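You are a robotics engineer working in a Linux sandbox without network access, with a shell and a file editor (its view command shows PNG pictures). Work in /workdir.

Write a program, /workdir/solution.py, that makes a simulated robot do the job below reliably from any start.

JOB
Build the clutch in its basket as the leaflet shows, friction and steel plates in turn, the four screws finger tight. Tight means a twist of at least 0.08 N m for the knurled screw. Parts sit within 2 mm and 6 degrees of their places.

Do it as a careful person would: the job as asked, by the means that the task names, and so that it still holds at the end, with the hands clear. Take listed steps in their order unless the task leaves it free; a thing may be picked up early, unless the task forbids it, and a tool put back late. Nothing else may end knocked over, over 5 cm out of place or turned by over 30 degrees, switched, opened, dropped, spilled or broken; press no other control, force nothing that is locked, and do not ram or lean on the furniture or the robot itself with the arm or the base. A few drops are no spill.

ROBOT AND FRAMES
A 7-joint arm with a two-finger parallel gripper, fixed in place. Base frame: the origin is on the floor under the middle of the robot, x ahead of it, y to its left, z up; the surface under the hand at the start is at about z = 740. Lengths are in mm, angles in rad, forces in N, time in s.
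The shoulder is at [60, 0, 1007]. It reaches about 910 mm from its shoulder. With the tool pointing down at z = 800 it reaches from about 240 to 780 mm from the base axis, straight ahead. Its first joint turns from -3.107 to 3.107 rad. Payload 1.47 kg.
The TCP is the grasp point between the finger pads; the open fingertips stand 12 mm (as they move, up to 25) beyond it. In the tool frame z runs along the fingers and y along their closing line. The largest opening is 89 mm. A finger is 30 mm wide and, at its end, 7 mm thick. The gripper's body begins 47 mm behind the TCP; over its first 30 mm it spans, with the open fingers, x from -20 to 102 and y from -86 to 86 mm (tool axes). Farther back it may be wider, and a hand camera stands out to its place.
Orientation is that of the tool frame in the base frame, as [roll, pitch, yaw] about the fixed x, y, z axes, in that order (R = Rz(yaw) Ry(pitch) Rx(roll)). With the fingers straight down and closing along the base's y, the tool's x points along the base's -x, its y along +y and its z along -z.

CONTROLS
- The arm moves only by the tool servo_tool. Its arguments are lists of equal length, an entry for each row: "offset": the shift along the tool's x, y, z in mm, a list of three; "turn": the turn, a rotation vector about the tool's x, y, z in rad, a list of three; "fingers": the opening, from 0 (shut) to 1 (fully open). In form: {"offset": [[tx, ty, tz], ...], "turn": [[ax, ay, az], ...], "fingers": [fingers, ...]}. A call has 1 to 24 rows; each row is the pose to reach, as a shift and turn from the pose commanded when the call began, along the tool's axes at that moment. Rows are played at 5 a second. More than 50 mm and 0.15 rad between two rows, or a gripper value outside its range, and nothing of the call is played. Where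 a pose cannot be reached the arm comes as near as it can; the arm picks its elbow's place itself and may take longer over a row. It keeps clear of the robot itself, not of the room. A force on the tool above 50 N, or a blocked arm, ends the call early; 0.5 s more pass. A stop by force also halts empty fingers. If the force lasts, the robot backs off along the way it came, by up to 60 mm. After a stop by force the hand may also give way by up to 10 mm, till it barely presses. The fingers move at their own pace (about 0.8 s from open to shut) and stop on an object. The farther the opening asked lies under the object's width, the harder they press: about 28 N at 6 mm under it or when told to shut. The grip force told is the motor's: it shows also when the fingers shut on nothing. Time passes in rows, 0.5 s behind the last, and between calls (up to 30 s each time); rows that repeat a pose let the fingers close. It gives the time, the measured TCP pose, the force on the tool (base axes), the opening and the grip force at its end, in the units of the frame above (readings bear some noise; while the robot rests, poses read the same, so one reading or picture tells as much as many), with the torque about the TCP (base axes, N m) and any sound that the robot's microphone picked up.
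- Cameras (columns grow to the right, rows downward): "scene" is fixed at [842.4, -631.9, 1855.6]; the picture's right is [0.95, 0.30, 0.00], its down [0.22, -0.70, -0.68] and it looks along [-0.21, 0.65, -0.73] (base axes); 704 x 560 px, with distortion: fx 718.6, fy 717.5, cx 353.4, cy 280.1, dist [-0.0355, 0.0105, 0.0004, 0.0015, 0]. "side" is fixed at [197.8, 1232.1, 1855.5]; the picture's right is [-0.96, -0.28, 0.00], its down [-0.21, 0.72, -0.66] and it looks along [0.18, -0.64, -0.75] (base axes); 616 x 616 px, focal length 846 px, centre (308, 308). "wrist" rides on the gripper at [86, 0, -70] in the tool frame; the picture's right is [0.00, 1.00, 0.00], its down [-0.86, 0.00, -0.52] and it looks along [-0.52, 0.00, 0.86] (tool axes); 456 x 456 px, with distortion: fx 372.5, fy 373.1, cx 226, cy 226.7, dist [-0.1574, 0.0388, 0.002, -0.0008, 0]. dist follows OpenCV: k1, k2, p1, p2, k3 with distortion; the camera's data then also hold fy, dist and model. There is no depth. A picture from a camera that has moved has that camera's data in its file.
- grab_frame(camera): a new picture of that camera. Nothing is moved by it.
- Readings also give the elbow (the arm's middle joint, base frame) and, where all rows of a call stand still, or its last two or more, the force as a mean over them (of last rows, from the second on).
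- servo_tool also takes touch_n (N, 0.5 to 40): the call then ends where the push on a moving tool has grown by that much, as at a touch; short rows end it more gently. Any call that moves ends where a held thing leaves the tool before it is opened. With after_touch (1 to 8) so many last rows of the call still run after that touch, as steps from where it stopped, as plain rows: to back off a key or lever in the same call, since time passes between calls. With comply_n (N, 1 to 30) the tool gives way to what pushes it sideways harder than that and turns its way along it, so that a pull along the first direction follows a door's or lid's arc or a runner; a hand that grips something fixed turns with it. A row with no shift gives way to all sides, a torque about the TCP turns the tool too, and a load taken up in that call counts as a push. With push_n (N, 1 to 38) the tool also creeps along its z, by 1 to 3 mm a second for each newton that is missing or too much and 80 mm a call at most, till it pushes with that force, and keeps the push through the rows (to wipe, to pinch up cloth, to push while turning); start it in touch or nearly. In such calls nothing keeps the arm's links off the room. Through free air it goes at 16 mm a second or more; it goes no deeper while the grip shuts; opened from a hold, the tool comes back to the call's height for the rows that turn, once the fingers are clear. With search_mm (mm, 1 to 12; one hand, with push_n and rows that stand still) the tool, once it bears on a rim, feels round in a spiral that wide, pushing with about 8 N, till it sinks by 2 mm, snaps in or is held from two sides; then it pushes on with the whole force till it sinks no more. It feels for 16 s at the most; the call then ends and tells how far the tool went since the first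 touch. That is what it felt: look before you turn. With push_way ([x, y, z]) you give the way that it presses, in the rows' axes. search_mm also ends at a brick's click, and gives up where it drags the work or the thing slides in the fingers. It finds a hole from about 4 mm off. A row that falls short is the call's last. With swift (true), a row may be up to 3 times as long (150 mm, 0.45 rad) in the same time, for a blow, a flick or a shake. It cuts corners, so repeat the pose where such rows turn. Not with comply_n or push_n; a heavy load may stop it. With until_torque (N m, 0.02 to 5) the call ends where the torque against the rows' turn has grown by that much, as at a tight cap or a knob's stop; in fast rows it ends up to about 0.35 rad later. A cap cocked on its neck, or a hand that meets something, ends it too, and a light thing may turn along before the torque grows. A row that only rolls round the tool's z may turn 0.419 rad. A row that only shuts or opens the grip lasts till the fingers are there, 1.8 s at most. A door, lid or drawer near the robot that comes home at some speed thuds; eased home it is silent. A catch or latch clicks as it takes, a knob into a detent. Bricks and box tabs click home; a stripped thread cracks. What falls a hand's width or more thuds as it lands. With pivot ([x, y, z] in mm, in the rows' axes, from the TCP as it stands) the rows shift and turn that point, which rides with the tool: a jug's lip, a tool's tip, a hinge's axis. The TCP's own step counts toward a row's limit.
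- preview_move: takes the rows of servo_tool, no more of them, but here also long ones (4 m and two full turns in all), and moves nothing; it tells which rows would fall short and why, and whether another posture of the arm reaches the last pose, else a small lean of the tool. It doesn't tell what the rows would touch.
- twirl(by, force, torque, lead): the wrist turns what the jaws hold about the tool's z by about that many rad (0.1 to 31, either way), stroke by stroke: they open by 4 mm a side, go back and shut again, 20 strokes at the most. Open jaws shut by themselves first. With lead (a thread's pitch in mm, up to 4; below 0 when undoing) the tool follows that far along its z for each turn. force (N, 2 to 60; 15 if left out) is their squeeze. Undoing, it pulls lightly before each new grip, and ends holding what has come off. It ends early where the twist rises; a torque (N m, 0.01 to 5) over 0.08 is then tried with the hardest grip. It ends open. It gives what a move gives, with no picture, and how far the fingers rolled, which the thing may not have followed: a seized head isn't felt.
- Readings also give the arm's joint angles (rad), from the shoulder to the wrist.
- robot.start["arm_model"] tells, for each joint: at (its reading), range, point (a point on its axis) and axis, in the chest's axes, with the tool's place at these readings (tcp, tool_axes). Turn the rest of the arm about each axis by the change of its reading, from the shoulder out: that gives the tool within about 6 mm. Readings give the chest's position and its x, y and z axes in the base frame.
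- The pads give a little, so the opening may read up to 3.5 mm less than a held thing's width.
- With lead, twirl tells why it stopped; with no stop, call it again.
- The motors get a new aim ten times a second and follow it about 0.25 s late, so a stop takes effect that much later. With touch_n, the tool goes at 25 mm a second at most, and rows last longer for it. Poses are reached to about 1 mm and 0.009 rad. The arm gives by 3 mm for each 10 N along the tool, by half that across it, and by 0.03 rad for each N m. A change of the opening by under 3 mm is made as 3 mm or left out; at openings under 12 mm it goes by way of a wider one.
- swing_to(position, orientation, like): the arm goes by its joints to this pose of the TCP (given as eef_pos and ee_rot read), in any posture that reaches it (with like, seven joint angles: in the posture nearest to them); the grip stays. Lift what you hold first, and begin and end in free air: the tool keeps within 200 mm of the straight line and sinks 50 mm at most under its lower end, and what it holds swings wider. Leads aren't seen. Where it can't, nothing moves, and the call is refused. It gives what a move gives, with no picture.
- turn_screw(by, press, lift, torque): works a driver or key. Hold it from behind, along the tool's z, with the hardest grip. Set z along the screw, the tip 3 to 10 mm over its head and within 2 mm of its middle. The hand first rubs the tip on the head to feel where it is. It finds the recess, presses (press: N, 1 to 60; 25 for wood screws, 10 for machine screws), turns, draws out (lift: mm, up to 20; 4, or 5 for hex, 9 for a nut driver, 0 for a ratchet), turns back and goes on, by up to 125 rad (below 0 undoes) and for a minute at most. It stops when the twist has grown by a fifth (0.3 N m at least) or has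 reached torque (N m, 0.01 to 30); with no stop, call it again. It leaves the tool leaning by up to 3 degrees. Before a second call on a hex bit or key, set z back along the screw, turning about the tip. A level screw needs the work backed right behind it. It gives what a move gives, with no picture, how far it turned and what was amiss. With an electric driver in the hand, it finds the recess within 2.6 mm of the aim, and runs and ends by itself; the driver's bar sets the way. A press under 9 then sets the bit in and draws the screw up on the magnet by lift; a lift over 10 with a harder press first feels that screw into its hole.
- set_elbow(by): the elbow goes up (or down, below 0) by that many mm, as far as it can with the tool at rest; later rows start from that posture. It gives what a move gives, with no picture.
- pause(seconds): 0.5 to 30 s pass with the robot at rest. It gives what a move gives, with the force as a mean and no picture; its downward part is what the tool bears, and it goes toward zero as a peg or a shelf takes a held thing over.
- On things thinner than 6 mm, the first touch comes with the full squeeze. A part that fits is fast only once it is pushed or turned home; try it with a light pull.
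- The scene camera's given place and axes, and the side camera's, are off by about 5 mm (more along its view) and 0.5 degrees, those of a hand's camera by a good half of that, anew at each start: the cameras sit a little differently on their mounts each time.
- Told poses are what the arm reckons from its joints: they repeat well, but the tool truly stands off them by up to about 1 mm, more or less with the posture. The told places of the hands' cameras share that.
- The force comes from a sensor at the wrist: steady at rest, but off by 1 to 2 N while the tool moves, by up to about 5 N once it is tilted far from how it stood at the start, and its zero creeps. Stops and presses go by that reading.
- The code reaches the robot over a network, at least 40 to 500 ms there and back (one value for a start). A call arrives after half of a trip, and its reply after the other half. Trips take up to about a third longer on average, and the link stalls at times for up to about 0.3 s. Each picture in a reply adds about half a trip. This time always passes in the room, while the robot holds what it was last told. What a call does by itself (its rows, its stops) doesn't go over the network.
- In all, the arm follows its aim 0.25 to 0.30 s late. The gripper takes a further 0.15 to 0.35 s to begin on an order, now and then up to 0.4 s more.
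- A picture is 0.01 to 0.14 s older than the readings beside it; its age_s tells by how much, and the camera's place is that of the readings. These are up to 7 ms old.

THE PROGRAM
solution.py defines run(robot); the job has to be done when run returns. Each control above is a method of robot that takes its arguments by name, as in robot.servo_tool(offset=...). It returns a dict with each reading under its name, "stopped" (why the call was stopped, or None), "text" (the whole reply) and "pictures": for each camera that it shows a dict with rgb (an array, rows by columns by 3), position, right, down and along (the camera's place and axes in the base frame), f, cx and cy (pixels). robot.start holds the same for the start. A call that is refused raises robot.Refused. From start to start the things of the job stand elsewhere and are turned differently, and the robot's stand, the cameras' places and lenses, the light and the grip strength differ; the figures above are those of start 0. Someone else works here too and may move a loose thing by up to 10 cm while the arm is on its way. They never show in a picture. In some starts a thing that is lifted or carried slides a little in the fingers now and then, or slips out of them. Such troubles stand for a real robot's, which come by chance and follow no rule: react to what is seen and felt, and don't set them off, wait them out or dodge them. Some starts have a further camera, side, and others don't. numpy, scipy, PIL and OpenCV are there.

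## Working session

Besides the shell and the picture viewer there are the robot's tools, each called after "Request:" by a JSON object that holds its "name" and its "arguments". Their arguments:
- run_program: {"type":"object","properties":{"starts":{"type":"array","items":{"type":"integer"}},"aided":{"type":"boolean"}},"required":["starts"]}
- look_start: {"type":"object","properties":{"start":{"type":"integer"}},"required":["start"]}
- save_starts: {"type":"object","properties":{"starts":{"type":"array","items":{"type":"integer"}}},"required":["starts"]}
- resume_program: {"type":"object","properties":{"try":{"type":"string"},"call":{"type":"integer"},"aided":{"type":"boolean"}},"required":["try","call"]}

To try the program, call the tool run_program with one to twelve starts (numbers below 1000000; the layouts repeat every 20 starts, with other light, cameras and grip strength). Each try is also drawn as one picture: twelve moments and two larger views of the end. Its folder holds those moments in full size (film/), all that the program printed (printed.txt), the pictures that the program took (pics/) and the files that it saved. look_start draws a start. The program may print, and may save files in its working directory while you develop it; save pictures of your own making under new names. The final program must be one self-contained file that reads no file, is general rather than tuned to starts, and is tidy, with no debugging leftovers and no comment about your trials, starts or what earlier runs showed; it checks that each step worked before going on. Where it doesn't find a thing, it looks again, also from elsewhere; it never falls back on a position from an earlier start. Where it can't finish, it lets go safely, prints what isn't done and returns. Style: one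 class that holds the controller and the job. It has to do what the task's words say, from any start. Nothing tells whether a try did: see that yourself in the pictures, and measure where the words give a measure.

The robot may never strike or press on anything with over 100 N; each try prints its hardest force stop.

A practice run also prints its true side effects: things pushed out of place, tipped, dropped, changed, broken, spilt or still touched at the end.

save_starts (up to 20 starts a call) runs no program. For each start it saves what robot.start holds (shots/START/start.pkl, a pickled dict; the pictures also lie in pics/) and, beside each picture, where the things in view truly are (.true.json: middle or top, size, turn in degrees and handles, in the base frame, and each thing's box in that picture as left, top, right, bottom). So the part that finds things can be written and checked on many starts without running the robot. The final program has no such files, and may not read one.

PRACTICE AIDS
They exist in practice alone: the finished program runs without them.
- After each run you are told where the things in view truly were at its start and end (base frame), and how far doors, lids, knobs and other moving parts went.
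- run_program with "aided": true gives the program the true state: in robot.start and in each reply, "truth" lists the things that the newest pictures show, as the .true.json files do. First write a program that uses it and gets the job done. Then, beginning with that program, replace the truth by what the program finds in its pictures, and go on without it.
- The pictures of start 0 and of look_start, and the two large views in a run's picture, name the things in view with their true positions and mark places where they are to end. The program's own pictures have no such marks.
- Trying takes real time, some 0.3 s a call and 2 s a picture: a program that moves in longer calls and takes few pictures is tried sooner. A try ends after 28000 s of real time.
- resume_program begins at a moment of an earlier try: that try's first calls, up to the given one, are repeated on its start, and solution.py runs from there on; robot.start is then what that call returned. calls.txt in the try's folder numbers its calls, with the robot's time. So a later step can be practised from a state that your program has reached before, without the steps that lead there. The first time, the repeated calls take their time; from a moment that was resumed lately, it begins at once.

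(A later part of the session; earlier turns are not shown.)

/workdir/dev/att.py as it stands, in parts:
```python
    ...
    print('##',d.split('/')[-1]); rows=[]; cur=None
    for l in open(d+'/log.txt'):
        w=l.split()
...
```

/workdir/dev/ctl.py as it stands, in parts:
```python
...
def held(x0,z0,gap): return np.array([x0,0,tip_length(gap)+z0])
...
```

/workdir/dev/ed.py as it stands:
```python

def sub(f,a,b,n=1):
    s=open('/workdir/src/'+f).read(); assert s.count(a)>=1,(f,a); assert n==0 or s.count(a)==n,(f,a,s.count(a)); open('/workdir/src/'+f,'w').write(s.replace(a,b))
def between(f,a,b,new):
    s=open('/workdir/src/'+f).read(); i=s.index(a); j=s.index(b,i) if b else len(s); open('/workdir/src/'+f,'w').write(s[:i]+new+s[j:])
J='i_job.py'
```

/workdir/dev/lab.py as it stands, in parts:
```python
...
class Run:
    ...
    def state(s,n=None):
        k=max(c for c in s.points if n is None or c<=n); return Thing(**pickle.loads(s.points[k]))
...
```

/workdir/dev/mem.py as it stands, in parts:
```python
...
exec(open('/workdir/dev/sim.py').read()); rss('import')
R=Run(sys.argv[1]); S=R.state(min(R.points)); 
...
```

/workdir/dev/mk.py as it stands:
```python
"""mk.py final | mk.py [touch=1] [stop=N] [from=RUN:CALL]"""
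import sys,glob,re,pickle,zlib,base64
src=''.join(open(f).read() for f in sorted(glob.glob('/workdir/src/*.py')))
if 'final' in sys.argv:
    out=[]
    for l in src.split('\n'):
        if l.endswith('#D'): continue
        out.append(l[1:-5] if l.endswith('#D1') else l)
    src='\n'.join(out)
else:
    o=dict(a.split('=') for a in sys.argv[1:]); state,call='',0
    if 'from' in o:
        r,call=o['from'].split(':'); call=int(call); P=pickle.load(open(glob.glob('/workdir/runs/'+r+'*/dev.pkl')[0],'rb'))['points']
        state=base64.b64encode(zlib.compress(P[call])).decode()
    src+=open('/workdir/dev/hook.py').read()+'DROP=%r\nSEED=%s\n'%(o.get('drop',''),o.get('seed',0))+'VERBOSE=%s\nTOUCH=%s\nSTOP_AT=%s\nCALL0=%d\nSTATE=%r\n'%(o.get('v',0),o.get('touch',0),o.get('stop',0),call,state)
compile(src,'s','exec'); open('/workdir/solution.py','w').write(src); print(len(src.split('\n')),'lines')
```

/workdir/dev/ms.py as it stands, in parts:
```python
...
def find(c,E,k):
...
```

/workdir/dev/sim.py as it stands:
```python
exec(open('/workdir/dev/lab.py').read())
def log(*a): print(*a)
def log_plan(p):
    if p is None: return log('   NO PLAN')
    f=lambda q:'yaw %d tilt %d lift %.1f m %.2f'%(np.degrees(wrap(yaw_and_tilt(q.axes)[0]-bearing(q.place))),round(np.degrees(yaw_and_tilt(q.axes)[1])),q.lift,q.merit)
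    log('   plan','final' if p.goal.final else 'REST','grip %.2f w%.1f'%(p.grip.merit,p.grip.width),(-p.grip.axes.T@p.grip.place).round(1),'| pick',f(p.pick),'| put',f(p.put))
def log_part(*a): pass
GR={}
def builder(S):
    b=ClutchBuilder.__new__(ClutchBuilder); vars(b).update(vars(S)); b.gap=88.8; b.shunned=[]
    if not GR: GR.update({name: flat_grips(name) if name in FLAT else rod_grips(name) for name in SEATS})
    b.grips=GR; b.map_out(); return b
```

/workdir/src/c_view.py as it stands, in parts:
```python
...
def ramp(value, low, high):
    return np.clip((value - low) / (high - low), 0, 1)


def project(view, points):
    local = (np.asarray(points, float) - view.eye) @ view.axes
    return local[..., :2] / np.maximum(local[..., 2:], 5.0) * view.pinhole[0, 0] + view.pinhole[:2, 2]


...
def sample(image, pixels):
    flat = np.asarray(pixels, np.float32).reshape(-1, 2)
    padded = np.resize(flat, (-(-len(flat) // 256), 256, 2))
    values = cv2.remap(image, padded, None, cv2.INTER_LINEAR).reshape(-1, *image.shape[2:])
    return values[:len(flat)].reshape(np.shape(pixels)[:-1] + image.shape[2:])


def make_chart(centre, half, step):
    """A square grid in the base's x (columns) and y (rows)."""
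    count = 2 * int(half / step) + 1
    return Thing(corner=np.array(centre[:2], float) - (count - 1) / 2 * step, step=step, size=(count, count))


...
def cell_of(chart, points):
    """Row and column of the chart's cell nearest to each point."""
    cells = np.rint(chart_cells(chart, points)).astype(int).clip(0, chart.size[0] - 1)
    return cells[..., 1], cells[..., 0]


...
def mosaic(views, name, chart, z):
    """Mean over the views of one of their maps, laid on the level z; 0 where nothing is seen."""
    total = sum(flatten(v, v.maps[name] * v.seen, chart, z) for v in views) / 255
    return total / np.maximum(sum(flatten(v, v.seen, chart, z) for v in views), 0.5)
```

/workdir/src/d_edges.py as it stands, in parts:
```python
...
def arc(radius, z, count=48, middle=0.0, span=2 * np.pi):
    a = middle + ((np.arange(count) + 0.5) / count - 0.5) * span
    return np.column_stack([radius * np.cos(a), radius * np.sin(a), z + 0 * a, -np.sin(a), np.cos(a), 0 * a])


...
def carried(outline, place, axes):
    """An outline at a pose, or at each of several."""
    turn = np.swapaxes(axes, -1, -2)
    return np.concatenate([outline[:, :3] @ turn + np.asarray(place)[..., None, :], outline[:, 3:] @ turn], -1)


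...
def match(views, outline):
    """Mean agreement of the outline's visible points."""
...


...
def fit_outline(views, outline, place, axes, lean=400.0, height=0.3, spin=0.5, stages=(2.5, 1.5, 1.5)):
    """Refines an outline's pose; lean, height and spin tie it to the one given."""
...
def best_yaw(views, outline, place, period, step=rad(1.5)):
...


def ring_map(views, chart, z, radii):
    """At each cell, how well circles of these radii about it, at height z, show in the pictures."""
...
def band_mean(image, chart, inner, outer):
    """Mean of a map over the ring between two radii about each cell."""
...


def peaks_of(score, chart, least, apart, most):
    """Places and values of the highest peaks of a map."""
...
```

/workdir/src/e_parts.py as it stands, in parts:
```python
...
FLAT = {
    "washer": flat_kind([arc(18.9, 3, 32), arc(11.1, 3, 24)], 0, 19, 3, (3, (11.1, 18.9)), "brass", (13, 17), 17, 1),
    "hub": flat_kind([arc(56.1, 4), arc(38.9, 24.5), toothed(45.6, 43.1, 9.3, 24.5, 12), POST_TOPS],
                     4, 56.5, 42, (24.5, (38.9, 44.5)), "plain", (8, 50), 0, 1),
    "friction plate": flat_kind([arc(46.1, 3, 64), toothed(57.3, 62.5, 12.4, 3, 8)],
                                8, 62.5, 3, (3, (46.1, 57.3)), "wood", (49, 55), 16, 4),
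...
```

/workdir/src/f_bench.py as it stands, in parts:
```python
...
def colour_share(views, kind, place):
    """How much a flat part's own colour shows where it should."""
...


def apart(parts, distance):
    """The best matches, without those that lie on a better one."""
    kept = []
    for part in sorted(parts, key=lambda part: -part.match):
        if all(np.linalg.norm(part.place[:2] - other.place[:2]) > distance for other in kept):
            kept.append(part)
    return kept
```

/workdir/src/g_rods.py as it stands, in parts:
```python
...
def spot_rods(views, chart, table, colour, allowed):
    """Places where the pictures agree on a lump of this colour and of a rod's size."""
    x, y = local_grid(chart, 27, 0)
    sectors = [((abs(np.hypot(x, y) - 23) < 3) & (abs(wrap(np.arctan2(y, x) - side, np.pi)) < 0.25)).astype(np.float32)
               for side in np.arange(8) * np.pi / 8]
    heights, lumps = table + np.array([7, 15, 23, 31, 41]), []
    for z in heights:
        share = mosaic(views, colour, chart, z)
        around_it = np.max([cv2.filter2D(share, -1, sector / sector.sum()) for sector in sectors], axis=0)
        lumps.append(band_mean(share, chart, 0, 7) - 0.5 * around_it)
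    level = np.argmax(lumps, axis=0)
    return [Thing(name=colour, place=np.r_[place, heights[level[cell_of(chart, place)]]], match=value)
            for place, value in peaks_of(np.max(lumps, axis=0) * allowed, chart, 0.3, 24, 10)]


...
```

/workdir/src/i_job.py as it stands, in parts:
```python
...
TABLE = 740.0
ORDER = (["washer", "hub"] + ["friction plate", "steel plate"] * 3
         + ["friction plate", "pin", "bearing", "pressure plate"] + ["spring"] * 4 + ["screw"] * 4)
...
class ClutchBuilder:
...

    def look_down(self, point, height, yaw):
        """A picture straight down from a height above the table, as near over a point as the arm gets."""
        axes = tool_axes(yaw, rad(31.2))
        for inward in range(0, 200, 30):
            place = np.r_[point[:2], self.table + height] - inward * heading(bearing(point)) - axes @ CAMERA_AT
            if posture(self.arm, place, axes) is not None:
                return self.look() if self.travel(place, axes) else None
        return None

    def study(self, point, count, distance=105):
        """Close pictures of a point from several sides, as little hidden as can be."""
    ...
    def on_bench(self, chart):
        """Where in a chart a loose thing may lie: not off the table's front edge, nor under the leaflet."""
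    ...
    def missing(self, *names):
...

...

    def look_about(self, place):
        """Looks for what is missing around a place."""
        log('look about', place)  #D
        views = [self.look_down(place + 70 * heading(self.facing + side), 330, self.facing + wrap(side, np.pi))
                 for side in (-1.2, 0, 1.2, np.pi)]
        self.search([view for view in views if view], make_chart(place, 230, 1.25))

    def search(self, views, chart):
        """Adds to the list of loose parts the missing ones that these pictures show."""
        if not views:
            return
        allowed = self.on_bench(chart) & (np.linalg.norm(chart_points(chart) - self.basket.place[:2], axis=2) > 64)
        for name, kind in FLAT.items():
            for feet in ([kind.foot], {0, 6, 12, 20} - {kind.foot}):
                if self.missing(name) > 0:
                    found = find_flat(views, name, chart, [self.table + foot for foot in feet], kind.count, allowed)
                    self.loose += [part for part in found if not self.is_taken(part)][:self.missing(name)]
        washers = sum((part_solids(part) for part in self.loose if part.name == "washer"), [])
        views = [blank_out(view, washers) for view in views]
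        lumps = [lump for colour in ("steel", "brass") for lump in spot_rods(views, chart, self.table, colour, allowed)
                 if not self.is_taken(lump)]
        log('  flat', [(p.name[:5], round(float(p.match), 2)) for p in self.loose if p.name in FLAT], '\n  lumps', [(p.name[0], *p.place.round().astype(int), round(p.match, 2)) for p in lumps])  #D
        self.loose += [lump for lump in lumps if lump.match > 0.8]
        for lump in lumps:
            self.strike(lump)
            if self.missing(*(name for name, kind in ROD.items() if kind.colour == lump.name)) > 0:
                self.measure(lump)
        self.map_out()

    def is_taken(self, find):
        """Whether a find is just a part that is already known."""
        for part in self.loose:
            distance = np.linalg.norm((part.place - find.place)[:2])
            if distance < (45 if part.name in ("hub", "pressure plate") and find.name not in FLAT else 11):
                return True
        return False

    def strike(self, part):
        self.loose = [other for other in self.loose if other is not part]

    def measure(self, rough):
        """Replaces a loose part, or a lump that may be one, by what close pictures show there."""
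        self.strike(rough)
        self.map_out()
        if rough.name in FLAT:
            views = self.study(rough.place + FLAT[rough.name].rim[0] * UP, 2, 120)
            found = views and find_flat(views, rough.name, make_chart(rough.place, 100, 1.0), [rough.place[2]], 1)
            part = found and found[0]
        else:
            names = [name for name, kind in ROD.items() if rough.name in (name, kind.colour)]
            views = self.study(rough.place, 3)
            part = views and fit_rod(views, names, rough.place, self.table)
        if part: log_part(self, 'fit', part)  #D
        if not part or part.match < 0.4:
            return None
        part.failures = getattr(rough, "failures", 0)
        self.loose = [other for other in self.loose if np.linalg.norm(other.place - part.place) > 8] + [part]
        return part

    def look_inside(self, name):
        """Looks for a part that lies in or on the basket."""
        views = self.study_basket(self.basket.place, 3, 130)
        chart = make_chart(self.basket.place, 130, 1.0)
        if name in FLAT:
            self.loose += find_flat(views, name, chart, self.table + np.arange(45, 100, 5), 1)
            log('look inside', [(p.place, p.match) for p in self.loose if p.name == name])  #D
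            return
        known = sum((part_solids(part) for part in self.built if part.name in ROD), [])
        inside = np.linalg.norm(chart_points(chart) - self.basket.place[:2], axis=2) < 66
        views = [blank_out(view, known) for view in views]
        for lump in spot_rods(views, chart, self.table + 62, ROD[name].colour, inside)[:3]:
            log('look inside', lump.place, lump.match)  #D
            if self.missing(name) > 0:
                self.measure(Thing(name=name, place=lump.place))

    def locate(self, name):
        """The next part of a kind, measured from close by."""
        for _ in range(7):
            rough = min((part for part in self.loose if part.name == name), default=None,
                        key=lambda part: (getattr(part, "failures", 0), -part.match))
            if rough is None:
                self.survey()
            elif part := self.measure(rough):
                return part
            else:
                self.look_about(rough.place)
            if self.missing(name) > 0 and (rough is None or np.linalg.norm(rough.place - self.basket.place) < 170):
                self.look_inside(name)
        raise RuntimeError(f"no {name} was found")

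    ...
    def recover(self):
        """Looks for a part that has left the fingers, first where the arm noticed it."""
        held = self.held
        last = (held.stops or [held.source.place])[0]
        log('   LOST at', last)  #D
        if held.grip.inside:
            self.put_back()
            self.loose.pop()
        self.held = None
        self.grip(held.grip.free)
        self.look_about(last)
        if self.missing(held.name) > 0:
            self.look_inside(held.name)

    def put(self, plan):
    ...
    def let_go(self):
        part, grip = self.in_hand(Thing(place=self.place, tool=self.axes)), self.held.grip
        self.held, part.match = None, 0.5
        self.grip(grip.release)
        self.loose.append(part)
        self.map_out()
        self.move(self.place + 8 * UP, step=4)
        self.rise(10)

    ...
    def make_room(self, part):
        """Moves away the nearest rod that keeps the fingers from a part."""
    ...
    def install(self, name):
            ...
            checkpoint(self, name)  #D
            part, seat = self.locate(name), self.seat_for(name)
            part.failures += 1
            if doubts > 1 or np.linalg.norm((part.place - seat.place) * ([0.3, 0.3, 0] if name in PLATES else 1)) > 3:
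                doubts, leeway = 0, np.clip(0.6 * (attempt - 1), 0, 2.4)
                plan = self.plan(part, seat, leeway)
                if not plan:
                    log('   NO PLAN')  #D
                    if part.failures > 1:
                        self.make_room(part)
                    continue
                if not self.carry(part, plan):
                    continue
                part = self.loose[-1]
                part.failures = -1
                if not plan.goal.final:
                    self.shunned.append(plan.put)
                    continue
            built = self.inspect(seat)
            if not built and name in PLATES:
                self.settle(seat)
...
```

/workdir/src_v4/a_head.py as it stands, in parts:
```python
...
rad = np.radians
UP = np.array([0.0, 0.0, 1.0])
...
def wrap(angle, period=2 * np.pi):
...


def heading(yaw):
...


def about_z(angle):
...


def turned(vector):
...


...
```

```bash
cd /workdir && grep -n "best_yaw\|fit_flat(" src/*.py | cut -c1-120; cat runs/03[56]_*/log.txt | awk '$2=="picked" && $5>70 {print int($9)}' | sort -n | uniq -c | tr '\n' ';'; cat > /tmp/e.py <<'EOF'
exec(open('dev/ed.py').read())
between('d_edges.py','def best_yaw(','def ring_map(','')
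between('f_bench.py','def fit_flat(','def colour_share(','''LEANS = [turned(rad(lean) * heading(2 * np.pi * k / count))
         for lean, count in ((0, 1), (9, 6), (19, 12), (29, 18), (39, 22), (50, 26), (61, 30)) for k in range(count)]


def fit_flat(views, name, place, axes, **ties):
    """Measures a flat part near a pose; its match tells how well it shows."""
    return Thing(name=name, **vars(fit_outline(views, FLAT[name].outline, place, axes, **ties)))


def recognise_flat(views, name, place, axes, lean, stages):
    """Measures a flat part by its rims first, then by its teeth, whichever way they stand."""
    kind = FLAT[name]
    rims = np.vstack([arc(radius, kind.rim[0]) for radius in kind.rim[1]])
    rough = fit_outline(views, rims, place, axes, lean=lean, height=min(lean / 100, 1), stages=stages)
    turns = rough.axes @ [about_z(yaw) for yaw in np.arange(0, 2 * np.pi / (kind.fold or 360), rad(1.5))]
    best = match(views, carried(kind.outline, rough.place, turns)).argmax()
    return fit_flat(views, name, rough.place, turns[best], lean=lean)


def spot_flat(views, name, chart, foot, most, allowed=1.0):
    """Rough places and scores of level parts of one kind that have their foot at a height."""
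    kind = FLAT[name]
    level, radii = kind.rim
    colour = band_mean(mosaic(views, kind.colour, chart, foot + level), chart, *kind.band)
    score = ring_map(views, chart, foot + level, radii) * ramp(colour, 0.3, 0.7) * allowed
    return [(np.r_[place, foot], value) for place, value in peaks_of(score, chart, LEAST, kind.radius, most)]
LEAST=0.3

def find_flat(views, name, chart, feet, most, allowed=1.0):
    """Level parts of one kind within a chart, their foot at one of several heights; the best first."""
    found = [recognise_flat(views, name, place, np.eye(3), 400, (3, 2))
             for foot in feet for place, _ in spot_flat(views, name, chart, foot, most + 1, allowed)]
    return apart([part for part in found if part.match > 0.45], FLAT[name].radius)[:most]


def find_leaning(views, name, middle, within, known=()):
    """The part that shows best in a box about middle, however it leans, but for known ones; a list of one or none."""
    radius, spots = FLAT[name].radius, []
    for axes in LEANS:
        tipped = [Thing(**{**vars(view), "eye": (view.eye - middle) @ axes, "axes": axes.T @ view.axes})
                  for view in views]
        extent = within @ abs(axes)
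        chart = make_chart((0, 0), extent[:2].max() + radius, max(radius / 25, 1.0))
        for foot in np.arange(-extent[2], extent[2], 5):
            spots += [(value, middle + axes @ place, axes) for place, value in spot_flat(tipped, name, chart, foot, 3)
                      if (abs(axes @ place) < within).all()]
    is_new = lambda place: all(np.linalg.norm((place - part.place)[:2]) > 20 for part in known)
    spots = sorted((spot for spot in spots if is_new(spot[1])), key=lambda spot: -spot[0])
    found = [recognise_flat(views, name, place, axes, 5, (6, 4, 3, 2)) for _, place, axes in spots[:15]]
    log('   leaning', len(spots), [(round(s[0], 2), round(float(p.match), 2)) for s, p in zip(spots, found)])  #D
    return apart([part for part in found if part.match > 0.45 and is_new(part.place)], radius)[:1]


''')
EOF
python3 /tmp/e.py; cat > /tmp/g.py <<'EOF'
exec(open('/workdir/dev/sim.py').read())
cv2.setNumThreads(1)
LEAST=float(sys.argv[1])
cases=[('60',266,'hub'),('64',415,'friction plate'),('66',499,'steel plate'),('63',471,'hub'),('67',476,'steel plate'),('66',176,'washer')]
for s,n,name in cases[int(sys.argv[2])::2]:
    R=Run('037_start'+s); L=open(R.dir+'/log.txt').read().split('\n'); l=[l for l in L if 'landed' in l and int(l.split()[0])==n][0]
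    T=max(eval(l[l.index('['):]),key=lambda t:t[1]); vs=[R.view(k) for k in [k for k in sorted(R.meta) if k>n and R.meta[k]['who'][0]=='look_down'][:4]]
    S=R.state(n); known=[p for p in S.loose+S.built if p.name==name and p.place[2]<770 and np.linalg.norm((p.place-T[0])[:2])>40 and name.endswith('plate') and s=='67' and p.place[0]<700]
    t=time.time(); F=find_leaning(vs,name,np.r_[np.array(T[0][:2])+[17,-22],790],np.array([70,70,50]),known)
    print(s,name,T,[((p.place+p.axes[:,2]*FLAT[name].height/2).round(1),round(np.degrees(np.arccos(p.axes[2,2])),1),round(float(p.match),2)) for p in F],'%.0fs'%(time.time()-t),flush=True)
EOF
(timeout 550 python3 /tmp/g.py 0.15 0 > /tmp/o0 2>&1 & timeout 550 python3 /tmp/g.py 0.15 1 > /tmp/o1 2>&1; wait); echo; cat /tmp/o0 /tmp/o1 | cut -c1-260
```

```text
src/d_edges.py:119:def best_yaw(views, outline, place, period, step=rad(1.5)):
src/f_bench.py:54:def fit_flat(views, name, place, axes=None, **ties):
src/f_bench.py:60:        axes = about_z(best_yaw(views, kind.outline, place, 2 * np.pi / kind.fold) if kind.fold else 0
src/f_bench.py:72:            found.append(fit_flat(views, name, np.r_[place, foot]))
src/g_rods.py:261:        return fit_flat([view], part.name, part.place, part.axes, lean=1e4, height=30, spin=1e3, stage
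src/g_rods.py:270:        fits = [fit_flat([view], part.name, part.place + view.tool @ [x, 0, z], part.axes,
    141 0;
   leaning 2566 [(0.62, 0.69), (0.61, 0.21), (0.61, 0.21), (0.61, 0.22), (0.6, 0.24), (0.6, 0.69), (0.6, 0.19), (0.6, 0.2), (0.6, 0.2), (0.59, 0.2), (0.59, 0.23), (0.59, 0.21), (0.59, 0.24), (0.59, 0.69), (0.59, 0.69)]
60 hub ([483.0, 235.0, 769.0], 9) [(array([482.7, 235. , 770. ]), np.float64(8.5), 0.69)] 84s
   leaning 916 [(0.36, 0.17), (0.3, 0.14), (0.3, 0.15), (0.29, 0.11), (0.29, 0.17), (0.28, 0.14), (0.28, 0.14), (0.28, 0.12), (0.28, 0.1), (0.28, 0.12), (0.27, 0.14), (0.27, 0.15), (0.27, 0.13), (0.27, 0.17), (0.27, 0.11)]
66 steel plate ([469.0, 355.0, 795.0], 39) [] 75s
   leaning 993 [(0.77, 0.69), (0.77, 0.69), (0.73, 0.69), (0.73, 0.69), (0.72, 0.69), (0.71, 0.69), (0.71, 0.69), (0.69, 0.69), (0.69, 0.69), (0.68, 0.69), (0.67, 0.69), (0.67, 0.69), (0.67, 0.69), (0.66, 0.69), (0.66, 0.69)]
67 steel plate ([746.0, -31.0, 755.0], 8) [(array([746.4, -31.9, 755.8]), np.float64(7.7), 0.69)] 95s
   leaning 1000 [(0.68, 0.71), (0.57, 0.7), (0.5, 0.71), (0.45, 0.36), (0.45, 0.66), (0.44, 0.38), (0.44, 0.36), (0.44, 0.71), (0.44, 0.7), (0.43, 0.28), (0.43, 0.42), (0.43, 0.35), (0.42, 0.32), (0.42, 0.71), (0.42, 0.27)]
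64 friction plate ([467.0, 430.0, 789.0], 39) [(array([467.5, 429.6, 788.6]), np.float64(39.8), 0.71)] 72s
   leaning 2603 [(0.43, 0.1), (0.42, 0.1), (0.42, 0.11), (0.42, 0.1), (0.42, 0.09), (0.42, 0.13), (0.42, 0.11), (0.41, 0.09), (0.41, 0.11), (0.41, 0.1), (0.41, 0.09), (0.41, 0.1), (0.41, 0.1), (0.41, 0.11), (0.41, 0.1)]
63 hub ([517.0, 297.0, 799.0], 63) [] 82s
   leaning 806 [(0.92, 0.93), (0.91, 0.93), (0.88, 0.93), (0.88, 0.93), (0.88, 0.93), (0.86, 0.93), (0.86, 0.93), (0.85, 0.93), (0.84, 0.93), (0.84, 0.93), (0.84, 0.93), (0.83, 0.93), (0.83, 0.93), (0.83, 0.93), (0.83, 0.93)]
66 washer ([346.0, 502.0, 756.0], 160) [(array([347.3, 502. , 756.7]), np.float64(18.4), 0.93)] 158s
```

```bash
cd /workdir && cat > /tmp/g.py <<'EOF'
exec(open('/workdir/dev/sim.py').read())
import cProfile,pstats
cv2.setNumThreads(1); LEAST=0.2
R=Run('037_start66'); n=499; ks=[k for k in sorted(R.meta) if k>n and R.meta[k]['who'][0]=='look_down'][:4]; vs=[R.view(k) for k in ks]
FLAT['steel plate'].colour='all'
for v in vs: v.maps['all']=np.full((500,500),255,np.uint8)
pr=cProfile.Profile(); pr.enable()
F=find_leaning(vs,'steel plate',np.array([475,350,790.]),np.array([30,30,25])); pr.disable()
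pstats.Stats(pr).sort_stats('tottime').print_stats(7)
p=F[0]; print(p.place,p.axes[:,2],p.match)
pts=arc(51.5,2,12)[:,:3]@p.axes.T+p.place
for v,k in zip(vs,ks):
    c=sample(v.rgb,project(v,pts)).astype(float); l=np.log(c+6)-np.log(R.meta[k]['grey']+6); print(np.median(l[:,0]-l[:,1]).round(2),np.median(l[:,2]-l[:,1]).round(2),np.median(l.mean(1)).round(2),sample(v.maps['plain'],project(v,pts)).mean())
EOF
python3 /tmp/g.py 2>&1 | cut -c1-200 | grep -v "^$"
```

```text
   leaning 584 [(0.53, 0.5), (0.53, 0.5), (0.41, 0.5), (0.4, 0.29), (0.4, 0.5), (0.39, 0.21), (0.39, 0.5), (0.38, 0.27), (0.38, 0.16), (0.38, 0.42), (0.38, 0.18), (0.37, 0.16), (0.37, 0.5), (0.37, 0.1
         2077768 function calls (2076928 primitive calls) in 22.614 seconds
   Ordered by: internal time
   List reduced from 252 to 7 due to restriction <7>
   ncalls  tottime  percall  cumtime  percall filename:lineno(function)
    32064    6.313    0.000    6.313    0.000 {warpPerspective}
     6012    5.992    0.001    5.992    0.001 {filter2D}
    10020    1.956    0.000    3.290    0.000 <string>:252(<genexpr>)
    49655    1.180    0.000    1.180    0.000 {method 'reduce' of 'numpy.ufunc' objects}
    24048    1.041    0.000    1.041    0.000 {built-in method numpy._core._multiarray_umath.c_einsum}
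     2004    0.753    0.000   13.482    0.007 <string>:373(ring_map)
[469.67 354.78 796.06] [ 0.22 -0.61  0.76] 0.49568611160295784
0.15 -0.04 -0.01 99.0
0.15 -0.05 -0.03 111.0
0.15 -0.06 -0.16 82.33333333333333
0.15 -0.05 0.02 87.16666666666667
```

```bash
cd /workdir && cat > /tmp/e.py <<'EOF'
exec(open('dev/ed.py').read())
between('f_bench.py','LEANS = [','def fit_flat(','')
between('f_bench.py','def spot_flat(','def colour_share(','''def spot_flat(views, name, chart, foot, most, allowed=1.0, purity=1.0):
    """Rough places and scores of level parts of one kind that have their foot at a height."""
    kind = FLAT[name]
    level, radii = kind.rim
    colour = band_mean(mosaic(views, kind.colour, chart, foot + level), chart, *kind.band)
    score = ring_map(views, chart, foot + level, radii) * ramp(colour / purity, 0.3, 0.7) * allowed
    return [(np.r_[place, foot], value) for place, value in peaks_of(score, chart, 0.3, kind.radius, most)]


def find_flat(views, name, chart, feet, most, allowed=1.0):
    """Level parts of one kind within a chart, their foot at one of several heights; the best first."""
    found = [recognise_flat(views, name, place, np.eye(3), 400, (3, 2))
             for foot in feet for place, _ in spot_flat(views, name, chart, foot, most + 1, allowed)]
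    return apart([part for part in found if part.match > 0.45], FLAT[name].radius)[:most]


def attitudes(spacing):
    """Axes from level to steep, about that angle apart."""
    return [turned(lean * heading(yaw)) for lean in np.arange(0, 0.95, spacing)
            for yaw in np.linspace(0, 2 * np.pi, int(2 * np.pi * np.sin(lean) / spacing) + 1, endpoint=False)]


def find_leaning(views, name, middle, within):
    """Parts of one kind in a box about middle, however they lean; the best first."""
    radius, spots, found = FLAT[name].radius, [], []
    for axes in attitudes(min(10 / radius, 0.3)):
        tipped = [Thing(**{**vars(view), "eye": (view.eye - middle) @ axes, "axes": axes.T @ view.axes})
                  for view in views]
        extent = np.array(within) @ abs(axes)
        chart = make_chart((0, 0), extent[:2].max() + radius, max(radius / 22, 1.2))
        for foot in np.arange(-extent[2], extent[2], 6):
            spots += [(value, middle + axes @ place, axes)
                      for place, value in spot_flat(tipped, name, chart, foot, 3, purity=0.45)
                      if (abs(axes @ place) < within).all()]
    for _, place, axes in sorted(spots, key=lambda spot: -spot[0]):
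        if len(found) < 40 and sum(np.linalg.norm(part.place - place) < 20 for part in found) < 8:
            found.append(recognise_flat(views, name, place, axes, 5, (6, 4, 3, 2)))
    log('   leaning', len(spots), [round(float(p.match), 2) for p in found])  #D
    return apart([part for part in found if part.match > 0.45], 20)


''')
between(J,'    def look_about(','    def search(','''    def look_about(self, place):
        """Looks for what is missing around a place."""
        log('look about', place)  #D
        views = [self.look_down(place + 70 * heading(self.facing + side), 330, self.facing + wrap(side, np.pi))
                 for side in (-1.2, 0, 1.2, np.pi)]
        views = [view for view in views if view]
        for name in FLAT:
            if views and self.missing(name) > 0:
                self.loose += self.new_ones(find_leaning(views, name, np.r_[place[:2], self.table + 40], (100, 100, 45)))[:1]
        self.search(views, make_chart(place, 230, 1.25))

''')
sub(J,'''                    self.loose += [part for part in found if not self.is_taken(part)][:self.missing(name)]
''','''                    self.loose += self.new_ones(found)[:self.missing(name)]
''')
sub(J,'''        lumps = [lump for colour in ("steel", "brass") for lump in spot_rods(views, chart, self.table, colour, allowed)
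                 if not self.is_taken(lump)]
''','''        lumps = self.new_ones(lump for colour in ("steel", "brass")
                              for lump in spot_rods(views, chart, self.table, colour, allowed))
''')
between(J,'    def is_taken(','    def strike(','''    def new_ones(self, finds):
        """The finds that are not just parts already known."""
        return [find for find in finds if not any(is_same(find, part) for part in self.loose + self.built)]

''')
sub('f_bench.py','def apart(parts, distance):','''def is_same(find, part):
    """Whether a find is only a known part, or a piece of it."""
    distance = np.linalg.norm((part.place - find.place)[:2])
    if find.name in FLAT:
        return distance < 11 and (part.name in FLAT or FLAT[find.name].radius < 30)
    return distance < (45 if part.name in ("hub", "pressure plate") else 11)


def apart(parts, distance):''')
between(J,'''        if rough.name in FLAT:
            views = self.study(rough.place +''','''        else:
            names =''','''        if rough.name in FLAT:
            views = self.study(rough.place + FLAT[rough.name].rim[0] * rough.axes[:, 2], 2, 120)
            part = views and self.flat_near(views, rough)
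''')
sub(J,'''    def look_inside(self, name):''','''    def flat_near(self, views, rough):
        """The flat part near a rough one; unless it has lain undisturbed, it may lean."""
        found = find_flat(views, rough.name, make_chart(rough.place, 100, 1.0), [rough.place[2]], 2)
        found = [part for part in found if not any(is_same(part, other) for other in self.loose)]
        if not found or rough.failures or rough.axes[2, 2] < 0.999:
            least = found[0].match + 0.04 if found else 0
            found = [part for part in find_leaning(views, rough.name, rough.place, (18, 18, 18))
                     if part.match > least] + found
        return found and found[0]

    def look_inside(self, name):''')
sub(J,'''            self.loose += find_flat(views, name, chart, self.table + np.arange(45, 100, 5), 1)
''','''            found = find_flat(views, name, chart, self.table + np.arange(45, 100, 5), 1)
            found = found or find_leaning(views, name, self.basket.place + 70 * UP, (50, 50, 30))
            self.loose += [part for part in found if part.place[2] > self.table + 35][:1]
''')
sub(J,'part.failures = getattr(rough, "failures", 0)','part.failures = rough.failures')
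sub(J,'''key=lambda part: (getattr(part, "failures", 0), -part.match))''','''key=lambda part: (part.failures, -part.match))''')
sub(J,'self.measure(Thing(name=name, place=lump.place))','self.measure(Thing(name=name, place=lump.place, failures=0))')
sub('f_bench.py','return Thing(name=name, **vars(fit_outline(','return Thing(name=name, failures=0, **vars(fit_outline(')
sub('g_rods.py','''    return [Thing(name=colour, place=np.r_[place, heights[level[cell_of(chart, place)]]], match=value)
''','''    return [Thing(name=colour, place=np.r_[place, heights[level[cell_of(chart, place)]]], match=value, failures=0)
''')
sub(J,'self.held, part.match = None, 0.5','self.held, part.match, part.failures = None, 0.5, 0')
sub(J,'''        self.look_about(last)
        if self.missing(held.name) > 0:
            self.look_inside(held.name)
''','''        known = {id(part) for part in self.loose}
        self.look_about(last)
        if self.missing(held.name) > 0:
            self.look_inside(held.name)
        for part in self.loose:
            part.failures -= id(part) not in known
''')
sub(J,'''                    if part.failures > 1:
                        self.make_room(part)
''','''                    if part.failures > 1:
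                        self.make_room(part)
                    if part.failures > 3:
                        self.strike(part)
''')
EOF
python3 /tmp/e.py; cat > /tmp/g.py <<'EOF'
exec(open('/workdir/dev/sim.py').read())
cv2.setNumThreads(1)
cases=[('60',266,'hub'),('64',415,'friction plate'),('66',499,'steel plate'),('66',176,'washer'),('67',476,'steel plate'),('67',371,'friction plate')]
for s,n,name in cases[int(sys.argv[1])::2]:
    R=Run('037_start'+s); L=open(R.dir+'/log.txt').read().split('\n'); l=[l for l in L if 'landed' in l and int(l.split()[0])==n][0]
    T=eval(l[l.index('['):]); vs=[R.view(k) for k in [k for k in sorted(R.meta) if k>n and R.meta[k]['who'][0]=='look_down'][:4]]
    t=time.time(); F=find_leaning(vs,name,np.r_[np.array(T[-1][0][:2])+[37,-42],780],(100,100,45))
    print(s,name,T,[(*(p.place+p.axes[:,2]*FLAT[name].height/2).round(1).tolist(),float(round(np.degrees(np.arccos(p.axes[2,2])),1)),round(float(p.match),2)) for p in F],'%.0fs'%(time.time()-t),flush=True)
EOF
(timeout 550 python3 /tmp/g.py 0 > /tmp/o0 2>&1 & timeout 550 python3 /tmp/g.py 1 > /tmp/o1 2>&1; wait); cat /tmp/o0 /tmp/o1 | cut -c1-250
```

```text
   leaning 1045 [0.62, 0.69, 0.21, 0.69, 0.25, 0.69, 0.22, 0.21, 0.19, 0.17, 0.18, 0.18, 0.17, 0.19, 0.18, 0.17, 0.17, 0.21, 0.19, 0.18, 0.22, 0.18, 0.16, 0.16, 0.17, 0.18, 0.16, 0.21, 0.18, 0.17, 0.22, 0.17, 0.18, 0.16, 0.18, 0.18, 0.15, 0.15, 0.17,
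60 hub [([483.0, 235.0, 769.0], 9)] [(482.7, 235.0, 770.0, 8.5, 0.69)] 81s
   leaning 217 [0.5, 0.5, 0.5, 0.5, 0.43, 0.5, 0.15, 0.27, 0.15, 0.15, 0.16, 0.13, 0.14, 0.14, 0.14, 0.15, 0.15, 0.13, 0.14, 0.12, 0.14, 0.13, 0.14, 0.15, 0.15, 0.16, 0.14, 0.12, 0.11, 0.12, 0.13, 0.12, 0.12, 0.12, 0.12, 0.13, 0.11, 0.15, 0.12, 0.14]
66 steel plate [([469.0, 355.0, 795.0], 39)] [(469.9, 354.2, 796.8, 40.1, 0.5)] 67s
   leaning 1703 [0.69, 0.69, 0.69, 0.69, 0.73, 0.73, 0.73, 0.69, 0.73, 0.73, 0.69, 0.73, 0.69, 0.73, 0.69, 0.73, 0.3, 0.31, 0.24, 0.31, 0.29, 0.3, 0.36, 0.36, 0.25, 0.25, 0.26, 0.22, 0.44, 0.24, 0.6, 0.43, 0.38, 0.24, 0.31, 0.4, 0.28, 0.39, 0.26, 0.3
67 steel plate [([672.0, -28.0, 757.0], 0), ([746.0, -31.0, 755.0], 8)] [(886.1, -21.8, 758.2, 1.1, 0.73), (746.4, -31.9, 755.8, 7.6, 0.69)] 63s
   leaning 574 [0.7, 0.71, 0.7, 0.7, 0.71, 0.7, 0.7, 0.43, 0.2, 0.21, 0.2, 0.2, 0.22, 0.22, 0.23, 0.21, 0.19, 0.19, 0.17, 0.16, 0.19, 0.24, 0.15, 0.16, 0.2, 0.17, 0.14, 0.13, 0.18, 0.18, 0.17, 0.13, 0.15, 0.15, 0.15]
64 friction plate [([467.0, 430.0, 789.0], 39)] [(467.5, 429.6, 788.5, 39.8, 0.71)] 77s
   leaning 270 [0.93, 0.93, 0.93, 0.93, 0.93, 0.93, 0.93, 0.93, 0.68, 0.93, 0.69, 0.44, 0.5, 0.61, 0.93, 0.7, 0.68, 0.5, 0.45, 0.5, 0.51, 0.43, 0.43, 0.93, 0.24, 0.21, 0.68, 0.24, 0.23, 0.21, 0.21, 0.19, 0.21, 0.33]
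66 washer [([346.0, 502.0, 756.0], 160)] [(347.3, 502.0, 756.8, 18.5, 0.93)] 66s
   leaning 23 [0.7, 0.7, 0.7, 0.47, 0.7, 0.7, 0.7, 0.7, 0.7, 0.14, 0.74, 0.21, 0.74, 0.15, 0.15, 0.11, 0.14, 0.13, 0.13]
67 friction plate [([344.0, 366.0, 760.0], 0), ([329.0, 308.0, 757.0], 0)] [(343.8, 365.6, 760.9, 0.0, 0.74), (329.3, 308.2, 758.1, 0.0, 0.7)] 58s
```

```bash
cd /workdir && cat > /tmp/e.py <<'EOF'
exec(open('dev/ed.py').read())
between(J,'''        views = [view for view in views if view]
        for name in FLAT:''','    def search(','''        views, chart = [view for view in views if view], make_chart(place, 230, 1.25)
        for name in FLAT:
            if views and self.missing(name) > 0:
                found = self.new_ones(find_leaning(views, name, np.r_[place[:2], self.table + 40], (100, 100, 45)))
                self.loose += [part for part in found if self.on_bench(chart)[cell_of(chart, part.place)]][:1]
        self.search(views, chart)

''')
sub(J,'known = {id(part) for part in self.loose}','known = list(self.loose)')
sub(J,'''            part.failures -= id(part) not in known
''','''            if not any(part is other for other in known):
                part.failures = -1
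''')
sub(J,'"""Looks for a part that has left the fingers, first where the arm noticed it."""','"""Looks for a part that has left the fingers, first where the arm noticed it; it will be taken next."""')
sub('f_bench.py',"log('   leaning', len(spots), [round(float(p.match), 2) for p in found])","log('   leaning', len(spots), [round(float(p.match), 2) for p in apart(found, 20)[:4]])")
EOF
python3 /tmp/e.py; python3 dev/mk.py drop=wa,hu,fr,st,be,pr stop=12 seed=100
```

```text
2037 lines
```

Request:
{"name": "run_program", "arguments": {"starts": [60,61,63,64,66,67], "aided": true}}

```text
start 60: the program ran to its end; ended at 2574 s after 1524 calls; force stops 0; side effects: none; picture: runs/038_start60/film.png
truly, at the start (base frame, mm): thrust washer middle [503.0, 457.0, 758.0], turned -45.0 degrees; clutch hub middle [473.0, 243.0, 761.0], turned -142.0 degrees; friction plate middle [184.0, 523.0, 757.0], turned -25.0 degrees; steel plate middle [694.0, 108.0, 757.0], turned -46.0 degrees; friction plate middle [283.0, 416.0, 757.0], turned -21.0 degrees; steel plate middle [795.0, 2.0, 757.0], turned -39.0 degrees; friction plate middle [299.0, 629.0, 757.0], turned -17.0 degrees; steel plate middle [908.0, 110.0, 757.0], turned -32.0 degrees; friction plate middle [397.0, 521.0, 757.0], turned -13.0 degrees; push pin middle [726.0, 386.0, 763.0], turned -107.0 degrees; thrust bearing middle [719.0, 317.0, 769.0], turned -45.0 degrees; pressure plate middle [807.0, 216.0, 761.0], turned -41.0 degrees; clutch spring middle [449.0, 345.0, 755.0], turned 54.0 degrees; clutch spring middle [562.0, 434.0, 765.0], turned 96.0 degrees; clutch spring middle [520.0, 292.0, 751.0], turned 139.0 degrees; clutch spring middle [360.0, 268.0, 755.0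], turned 86.0 degrees
truly, at the end (base frame, mm): thrust washer middle [587.0, 361.0, 786.0], turned -9.0 degrees; clutch hub middle [587.0, 361.0, 809.0], turned -45.0 degrees; friction plate middle [587.0, 361.0, 794.0], turned -90.0 degrees; steel plate middle [587.0, 361.0, 801.0], turned 45.0 degrees; friction plate middle [587.0, 361.0, 808.0], turned -45.0 degrees; steel plate middle [587.0, 361.0, 796.0], turned 45.0 degrees; friction plate middle [587.0, 360.0, 803.0], turned -90.0 degrees; steel plate middle [587.0, 361.0, 806.0], turned -45.0 degrees; friction plate middle [587.0, 360.0, 798.0], turned -90.0 degrees; push pin middle [587.0, 361.0, 812.0], turned -134.0 degrees; thrust bearing middle [659.0, 360.0, 755.0], turned 161.0 degrees; pressure plate middle [807.0, 216.0, 761.0], turned -41.0 degrees; clutch spring middle [471.0, 304.0, 749.0], turned -122.0 degrees; clutch spring middle [562.0, 434.0, 765.0], turned 96.0 degrees; clutch spring middle [524.0, 296.0, 748.0], turned 135.0 degrees; clutch spring middle [362.0, 266.0, 755.0], turned 86.0 degrees
Not finished: the bearing could not be built in. Not built in: bearing, pressure plate, spring, spring, spring, spring, screw, screw, screw, screw. Screws not tight: 4.
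calls 1524 clock 2574.3 real 3668 built 10 surveys 4

start 61: the program ran to its end; ended at 2313 s after 1348 calls; force stops 0; side effects: none; picture: runs/038_start61/film.png
truly, at the start (base frame, mm): thrust washer middle [467.0, 351.0, 758.0], turned -45.0 degrees; clutch hub middle [428.0, 120.0, 761.0], turned -54.0 degrees; friction plate middle [147.0, 394.0, 757.0], turned -22.0 degrees; steel plate middle [604.0, -19.0, 757.0], turned -45.0 degrees; friction plate middle [250.0, 290.0, 757.0], turned -18.0 degrees; steel plate middle [707.0, -121.0, 757.0], turned -38.0 degrees; friction plate middle [257.0, 504.0, 757.0], turned -14.0 degrees; steel plate middle [817.0, -10.0, 757.0], turned -31.0 degrees; friction plate middle [361.0, 401.0, 757.0], turned -10.0 degrees; push pin middle [554.0, -113.0, 763.0], turned -59.0 degrees; thrust bearing middle [662.0, 188.0, 769.0], turned -46.0 degrees; pressure plate middle [713.0, 92.0, 761.0], turned -40.0 degrees; clutch spring middle [412.0, 243.0, 755.0], turned 151.0 degrees; clutch spring middle [345.0, 168.0, 749.0], turned 39.0 degrees; clutch spring middle [564.0, 175.0, 765.0], turned -99.0 degrees; clutch spring middle [650.0, 366.0, 755.0], turned 142.0 degrees
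truly, at the end (base frame, mm): thrust washer middle [551.0, 255.0, 786.0], turned -161.0 degrees; clutch hub middle [552.0, 255.0, 809.0], turned 46.0 degrees; friction plate middle [552.0, 255.0, 808.0], turned -135.0 degrees; steel plate middle [552.0, 255.0, 796.0], turned -45.0 degrees; friction plate middle [552.0, 254.0, 794.0], turned -90.0 degrees; steel plate middle [552.0, 255.0, 806.0], turned -75.0 degrees; friction plate middle [552.0, 254.0, 798.0], turned -135.0 degrees; steel plate middle [552.0, 255.0, 801.0], turned 46.0 degrees; friction plate middle [551.0, 254.0, 803.0], turned -90.0 degrees; push pin middle [552.0, 254.0, 812.0], turned -29.0 degrees; thrust bearing middle [666.0, 138.0, 746.0], turned -56.0 degrees; pressure plate middle [714.0, 92.0, 761.0], turned -40.0 degrees; clutch spring middle [412.0, 243.0, 755.0], turned 151.0 degrees; clutch spring middle [345.0, 168.0, 749.0], turned 39.0 degrees; clutch spring middle [564.0, 175.0, 765.0], turned -99.0 degrees; clutch spring middle [650.0, 366.0, 755.0], turned 142.0 degrees
Not finished: the bearing could not be built in. Not built in: bearing, pressure plate, spring, spring, spring, spring, screw, screw, screw, screw. Screws not tight: 4.
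calls 1346 clock 2312.8 real 3301 built 10 surveys 6

start 63: the program ran to its end; ended at 1486 s after 744 calls; force stops 0; side effects: none; picture: runs/038_start63/film.png
truly, at the start (base frame, mm): thrust washer middle [503.0, 458.0, 758.0], turned -45.0 degrees; clutch hub middle [463.0, 222.0, 761.0], turned -171.0 degrees; friction plate middle [196.0, 507.0, 757.0], turned -22.0 degrees; steel plate middle [666.0, 32.0, 757.0], turned -40.0 degrees; friction plate middle [301.0, 406.0, 757.0], turned -18.0 degrees; steel plate middle [777.0, -63.0, 757.0], turned -33.0 degrees; friction plate middle [305.0, 619.0, 757.0], turned -14.0 degrees; steel plate middle [878.0, 56.0, 757.0], turned -26.0 degrees; friction plate middle [410.0, 518.0, 757.0], turned -10.0 degrees; push pin middle [726.0, 415.0, 763.0], turned 92.0 degrees; thrust bearing middle [794.0, 373.0, 769.0], turned -46.0 degrees; pressure plate middle [767.0, 151.0, 761.0], turned -35.0 degrees; clutch spring middle [468.0, 328.0, 749.0], turned -87.0 degrees; clutch spring middle [664.0, 429.0, 755.0], turned -159.0 degrees; clutch spring middle [390.0, 312.0, 763.0], turned -12.0 degrees; clutch spring middle [512.0, 415.0, 753.0], turned -150.0 degrees
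truly, at the end (base frame, mm): 
Not finished: no hub was found. Not built in: hub, friction plate, steel plate, friction plate, steel plate, friction plate, steel plate, friction plate, pin, bearing, pressure plate, spring, spring, spring, spring, screw, screw, screw, screw. Screws not tight: 4.
calls 744 clock 1485.7 real 2052 built 1 surveys 8

start 64: the program ran to its end; ended at 2063 s after 997 calls; force stops 0; side effects: none; picture: runs/038_start64/film.png
truly, at the start (base frame, mm): thrust washer middle [467.0, 493.0, 758.0], turned -45.0 degrees; clutch hub middle [441.0, 284.0, 761.0], turned 46.0 degrees; friction plate middle [148.0, 545.0, 757.0], turned -22.0 degrees; steel plate middle [610.0, 122.0, 757.0], turned -44.0 degrees; friction plate middle [252.0, 443.0, 757.0], turned -18.0 degrees; steel plate middle [716.0, 21.0, 757.0], turned -37.0 degrees; friction plate middle [258.0, 656.0, 757.0], turned -14.0 degrees; steel plate middle [824.0, 134.0, 757.0], turned -30.0 degrees; friction plate middle [362.0, 554.0, 757.0], turned -10.0 degrees; push pin middle [793.0, 386.0, 763.0], turned 154.0 degrees; thrust bearing middle [674.0, 349.0, 769.0], turned -46.0 degrees; pressure plate middle [718.0, 235.0, 761.0], turned -39.0 degrees; clutch spring middle [503.0, 81.0, 755.0], turned 81.0 degrees; clutch spring middle [449.0, 418.0, 755.0], turned -61.0 degrees; clutch spring middle [381.0, 377.0, 763.0], turned 152.0 degrees; clutch spring middle [681.0, 431.0, 755.0], turned -62.0 degrees
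truly, at the end (base frame, mm): thrust washer middle [551.0, 396.0, 786.0], turned 61.0 degrees; clutch hub middle [552.0, 396.0, 809.0], turned 135.0 degrees; friction plate middle [552.0, 396.0, 798.0], turned -90.0 degrees; steel plate middle [551.0, 396.0, 796.0], turned 15.0 degrees; friction plate middle [552.0, 396.0, 794.0], turned 90.0 degrees; steel plate middle [552.0, 396.0, 806.0], turned -44.0 degrees; friction plate middle [552.0, 396.0, 803.0], turned -90.0 degrees; steel plate middle [551.0, 397.0, 801.0], turned 45.0 degrees; friction plate middle [551.0, 396.0, 808.0], turned -90.0 degrees; push pin middle [552.0, 396.0, 812.0], turned 128.0 degrees; thrust bearing middle [551.0, 396.0, 810.0], turned 62.0 degrees; pressure plate middle [552.0, 396.0, 812.0], turned -45.0 degrees; clutch spring middle [503.0, 81.0, 755.0], turned 81.0 degrees; clutch spring middle [453.0, 428.0, 755.0], turned -62.0 degrees; clutch spring middle [381.0, 378.0, 763.0], turned 152.0 degrees; clutch spring middle [681.0, 431.0, 755.0], turned -62.0 degrees
Not finished: dev stop. Not built in: spring, spring, spring, spring, screw, screw, screw, screw. Screws not tight: 4.
calls 997 clock 2063.3 real 2869 built 12 surveys 1

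start 66: the program ran to its end; ended at 1044 s after 597 calls; force stops 0; side effects: none; picture: runs/038_start66/film.png
truly, at the start (base frame, mm): thrust washer middle [364.0, 517.0, 758.0], turned -47.0 degrees; clutch hub middle [296.0, 280.0, 761.0], turned -27.0 degrees; friction plate middle [41.0, 588.0, 757.0], turned -17.0 degrees; steel plate middle [490.0, 148.0, 757.0], turned -49.0 degrees; friction plate middle [154.0, 496.0, 757.0], turned -13.0 degrees; steel plate middle [586.0, 38.0, 757.0], turned -42.0 degrees; friction plate middle [140.0, 709.0, 757.0], turned -9.0 degrees; steel plate middle [704.0, 140.0, 757.0], turned -35.0 degrees; friction plate middle [253.0, 617.0, 757.0], turned -5.0 degrees; push pin middle [706.0, 324.0, 763.0], turned 102.0 degrees; thrust bearing middle [547.0, 364.0, 769.0], turned -44.0 degrees; pressure plate middle [608.0, 251.0, 761.0], turned -44.0 degrees; clutch spring middle [352.0, 384.0, 755.0], turned 158.0 degrees; clutch spring middle [327.0, 462.0, 763.0], turned -79.0 degrees; clutch spring middle [194.0, 346.0, 763.0], turned -46.0 degrees; clutch spring middle [508.0, 525.0, 755.0], turned -100.0 degrees
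truly, at the end (base frame, mm): thrust washer middle [413.0, 476.0, 804.0], turned 10.0 degrees; clutch hub middle [296.0, 280.0, 761.0], turned -27.0 degrees; friction plate middle [41.0, 588.0, 757.0], turned -17.0 degrees; steel plate middle [490.0, 148.0, 757.0], turned -49.0 degrees; friction plate middle [154.0, 496.0, 757.0], turned -13.0 degrees; steel plate middle [586.0, 38.0, 757.0], turned -42.0 degrees; friction plate middle [140.0, 709.0, 757.0], turned -9.0 degrees; steel plate middle [704.0, 140.0, 757.0], turned -35.0 degrees; friction plate middle [253.0, 617.0, 757.0], turned -5.0 degrees; push pin middle [706.0, 324.0, 763.0], turned 102.0 degrees; thrust bearing middle [547.0, 364.0, 769.0], turned -44.0 degrees; pressure plate middle [608.0, 251.0, 761.0], turned -44.0 degrees; clutch spring middle [352.0, 384.0, 755.0], turned 158.0 degrees; clutch spring middle [327.0, 462.0, 763.0], turned -79.0 degrees; clutch spring middle [194.0, 346.0, 763.0], turned -46.0 degrees; clutch spring middle [508.0, 525.0, 755.0], turned -100.0 degrees
Not finished: no washer was found. Not built in: washer, hub, friction plate, steel plate, friction plate, steel plate, friction plate, steel plate, friction plate, pin, bearing, pressure plate, spring, spring, spring, spring, screw, screw, screw, screw. Screws not tight: 4.
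calls 597 clock 1044.3 real 1561 built 0 surveys 8

start 67: the program ran to its end; ended at 1740 s after 986 calls; force stops 0; side effects: none; picture: runs/038_start67/film.png
truly, at the start (base frame, mm): thrust washer middle [538.0, 351.0, 758.0], turned -45.0 degrees; clutch hub middle [485.0, 146.0, 761.0], turned -41.0 degrees; friction plate middle [232.0, 417.0, 757.0], turned -26.0 degrees; steel plate middle [672.0, -28.0, 757.0], turned -45.0 degrees; friction plate middle [329.0, 308.0, 757.0], turned -22.0 degrees; steel plate middle [776.0, -131.0, 757.0], turned -38.0 degrees; friction plate middle [349.0, 521.0, 757.0], turned -18.0 degrees; steel plate middle [886.0, -21.0, 757.0], turned -31.0 degrees; friction plate middle [446.0, 412.0, 757.0], turned -14.0 degrees; push pin middle [646.0, 156.0, 763.0], turned -69.0 degrees; thrust bearing middle [741.0, 192.0, 769.0], turned -45.0 degrees; pressure plate middle [783.0, 83.0, 761.0], turned -40.0 degrees; clutch spring middle [513.0, 243.0, 755.0], turned 144.0 degrees; clutch spring middle [439.0, 70.0, 755.0], turned 26.0 degrees; clutch spring middle [696.0, 279.0, 765.0], turned -29.0 degrees; clutch spring middle [390.0, 137.0, 749.0], turned -24.0 degrees
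truly, at the end (base frame, mm): thrust washer middle [622.0, 255.0, 786.0], turned 105.0 degrees; clutch hub middle [622.0, 255.0, 809.0], turned 45.0 degrees; friction plate middle [622.0, 255.0, 794.0], turned 0.0 degrees; steel plate middle [622.0, 255.0, 801.0], turned 45.0 degrees; friction plate middle [622.0, 255.0, 798.0], turned -135.0 degrees; steel plate middle [623.0, 255.0, 796.0], turned -45.0 degrees; friction plate middle [622.0, 255.0, 803.0], turned -135.0 degrees; steel plate middle [623.0, 254.0, 806.0], turned 45.0 degrees; friction plate middle [622.0, 255.0, 808.0], turned -90.0 degrees; push pin middle [623.0, 255.0, 812.0], turned -52.0 degrees; thrust bearing middle [623.0, 255.0, 810.0], turned -132.0 degrees; pressure plate middle [622.0, 255.0, 812.0], turned -135.0 degrees; clutch spring middle [513.0, 243.0, 755.0], turned 144.0 degrees; clutch spring middle [439.0, 70.0, 755.0], turned 26.0 degrees; clutch spring middle [696.0, 279.0, 765.0], turned -29.0 degrees; clutch spring middle [390.0, 137.0, 749.0], turned -24.0 degrees
Not finished: dev stop. Not built in: spring, spring, spring, spring, screw, screw, screw, screw. Screws not tight: 4.
calls 986 clock 1739.7 real 2683 built 12 surveys 1
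```

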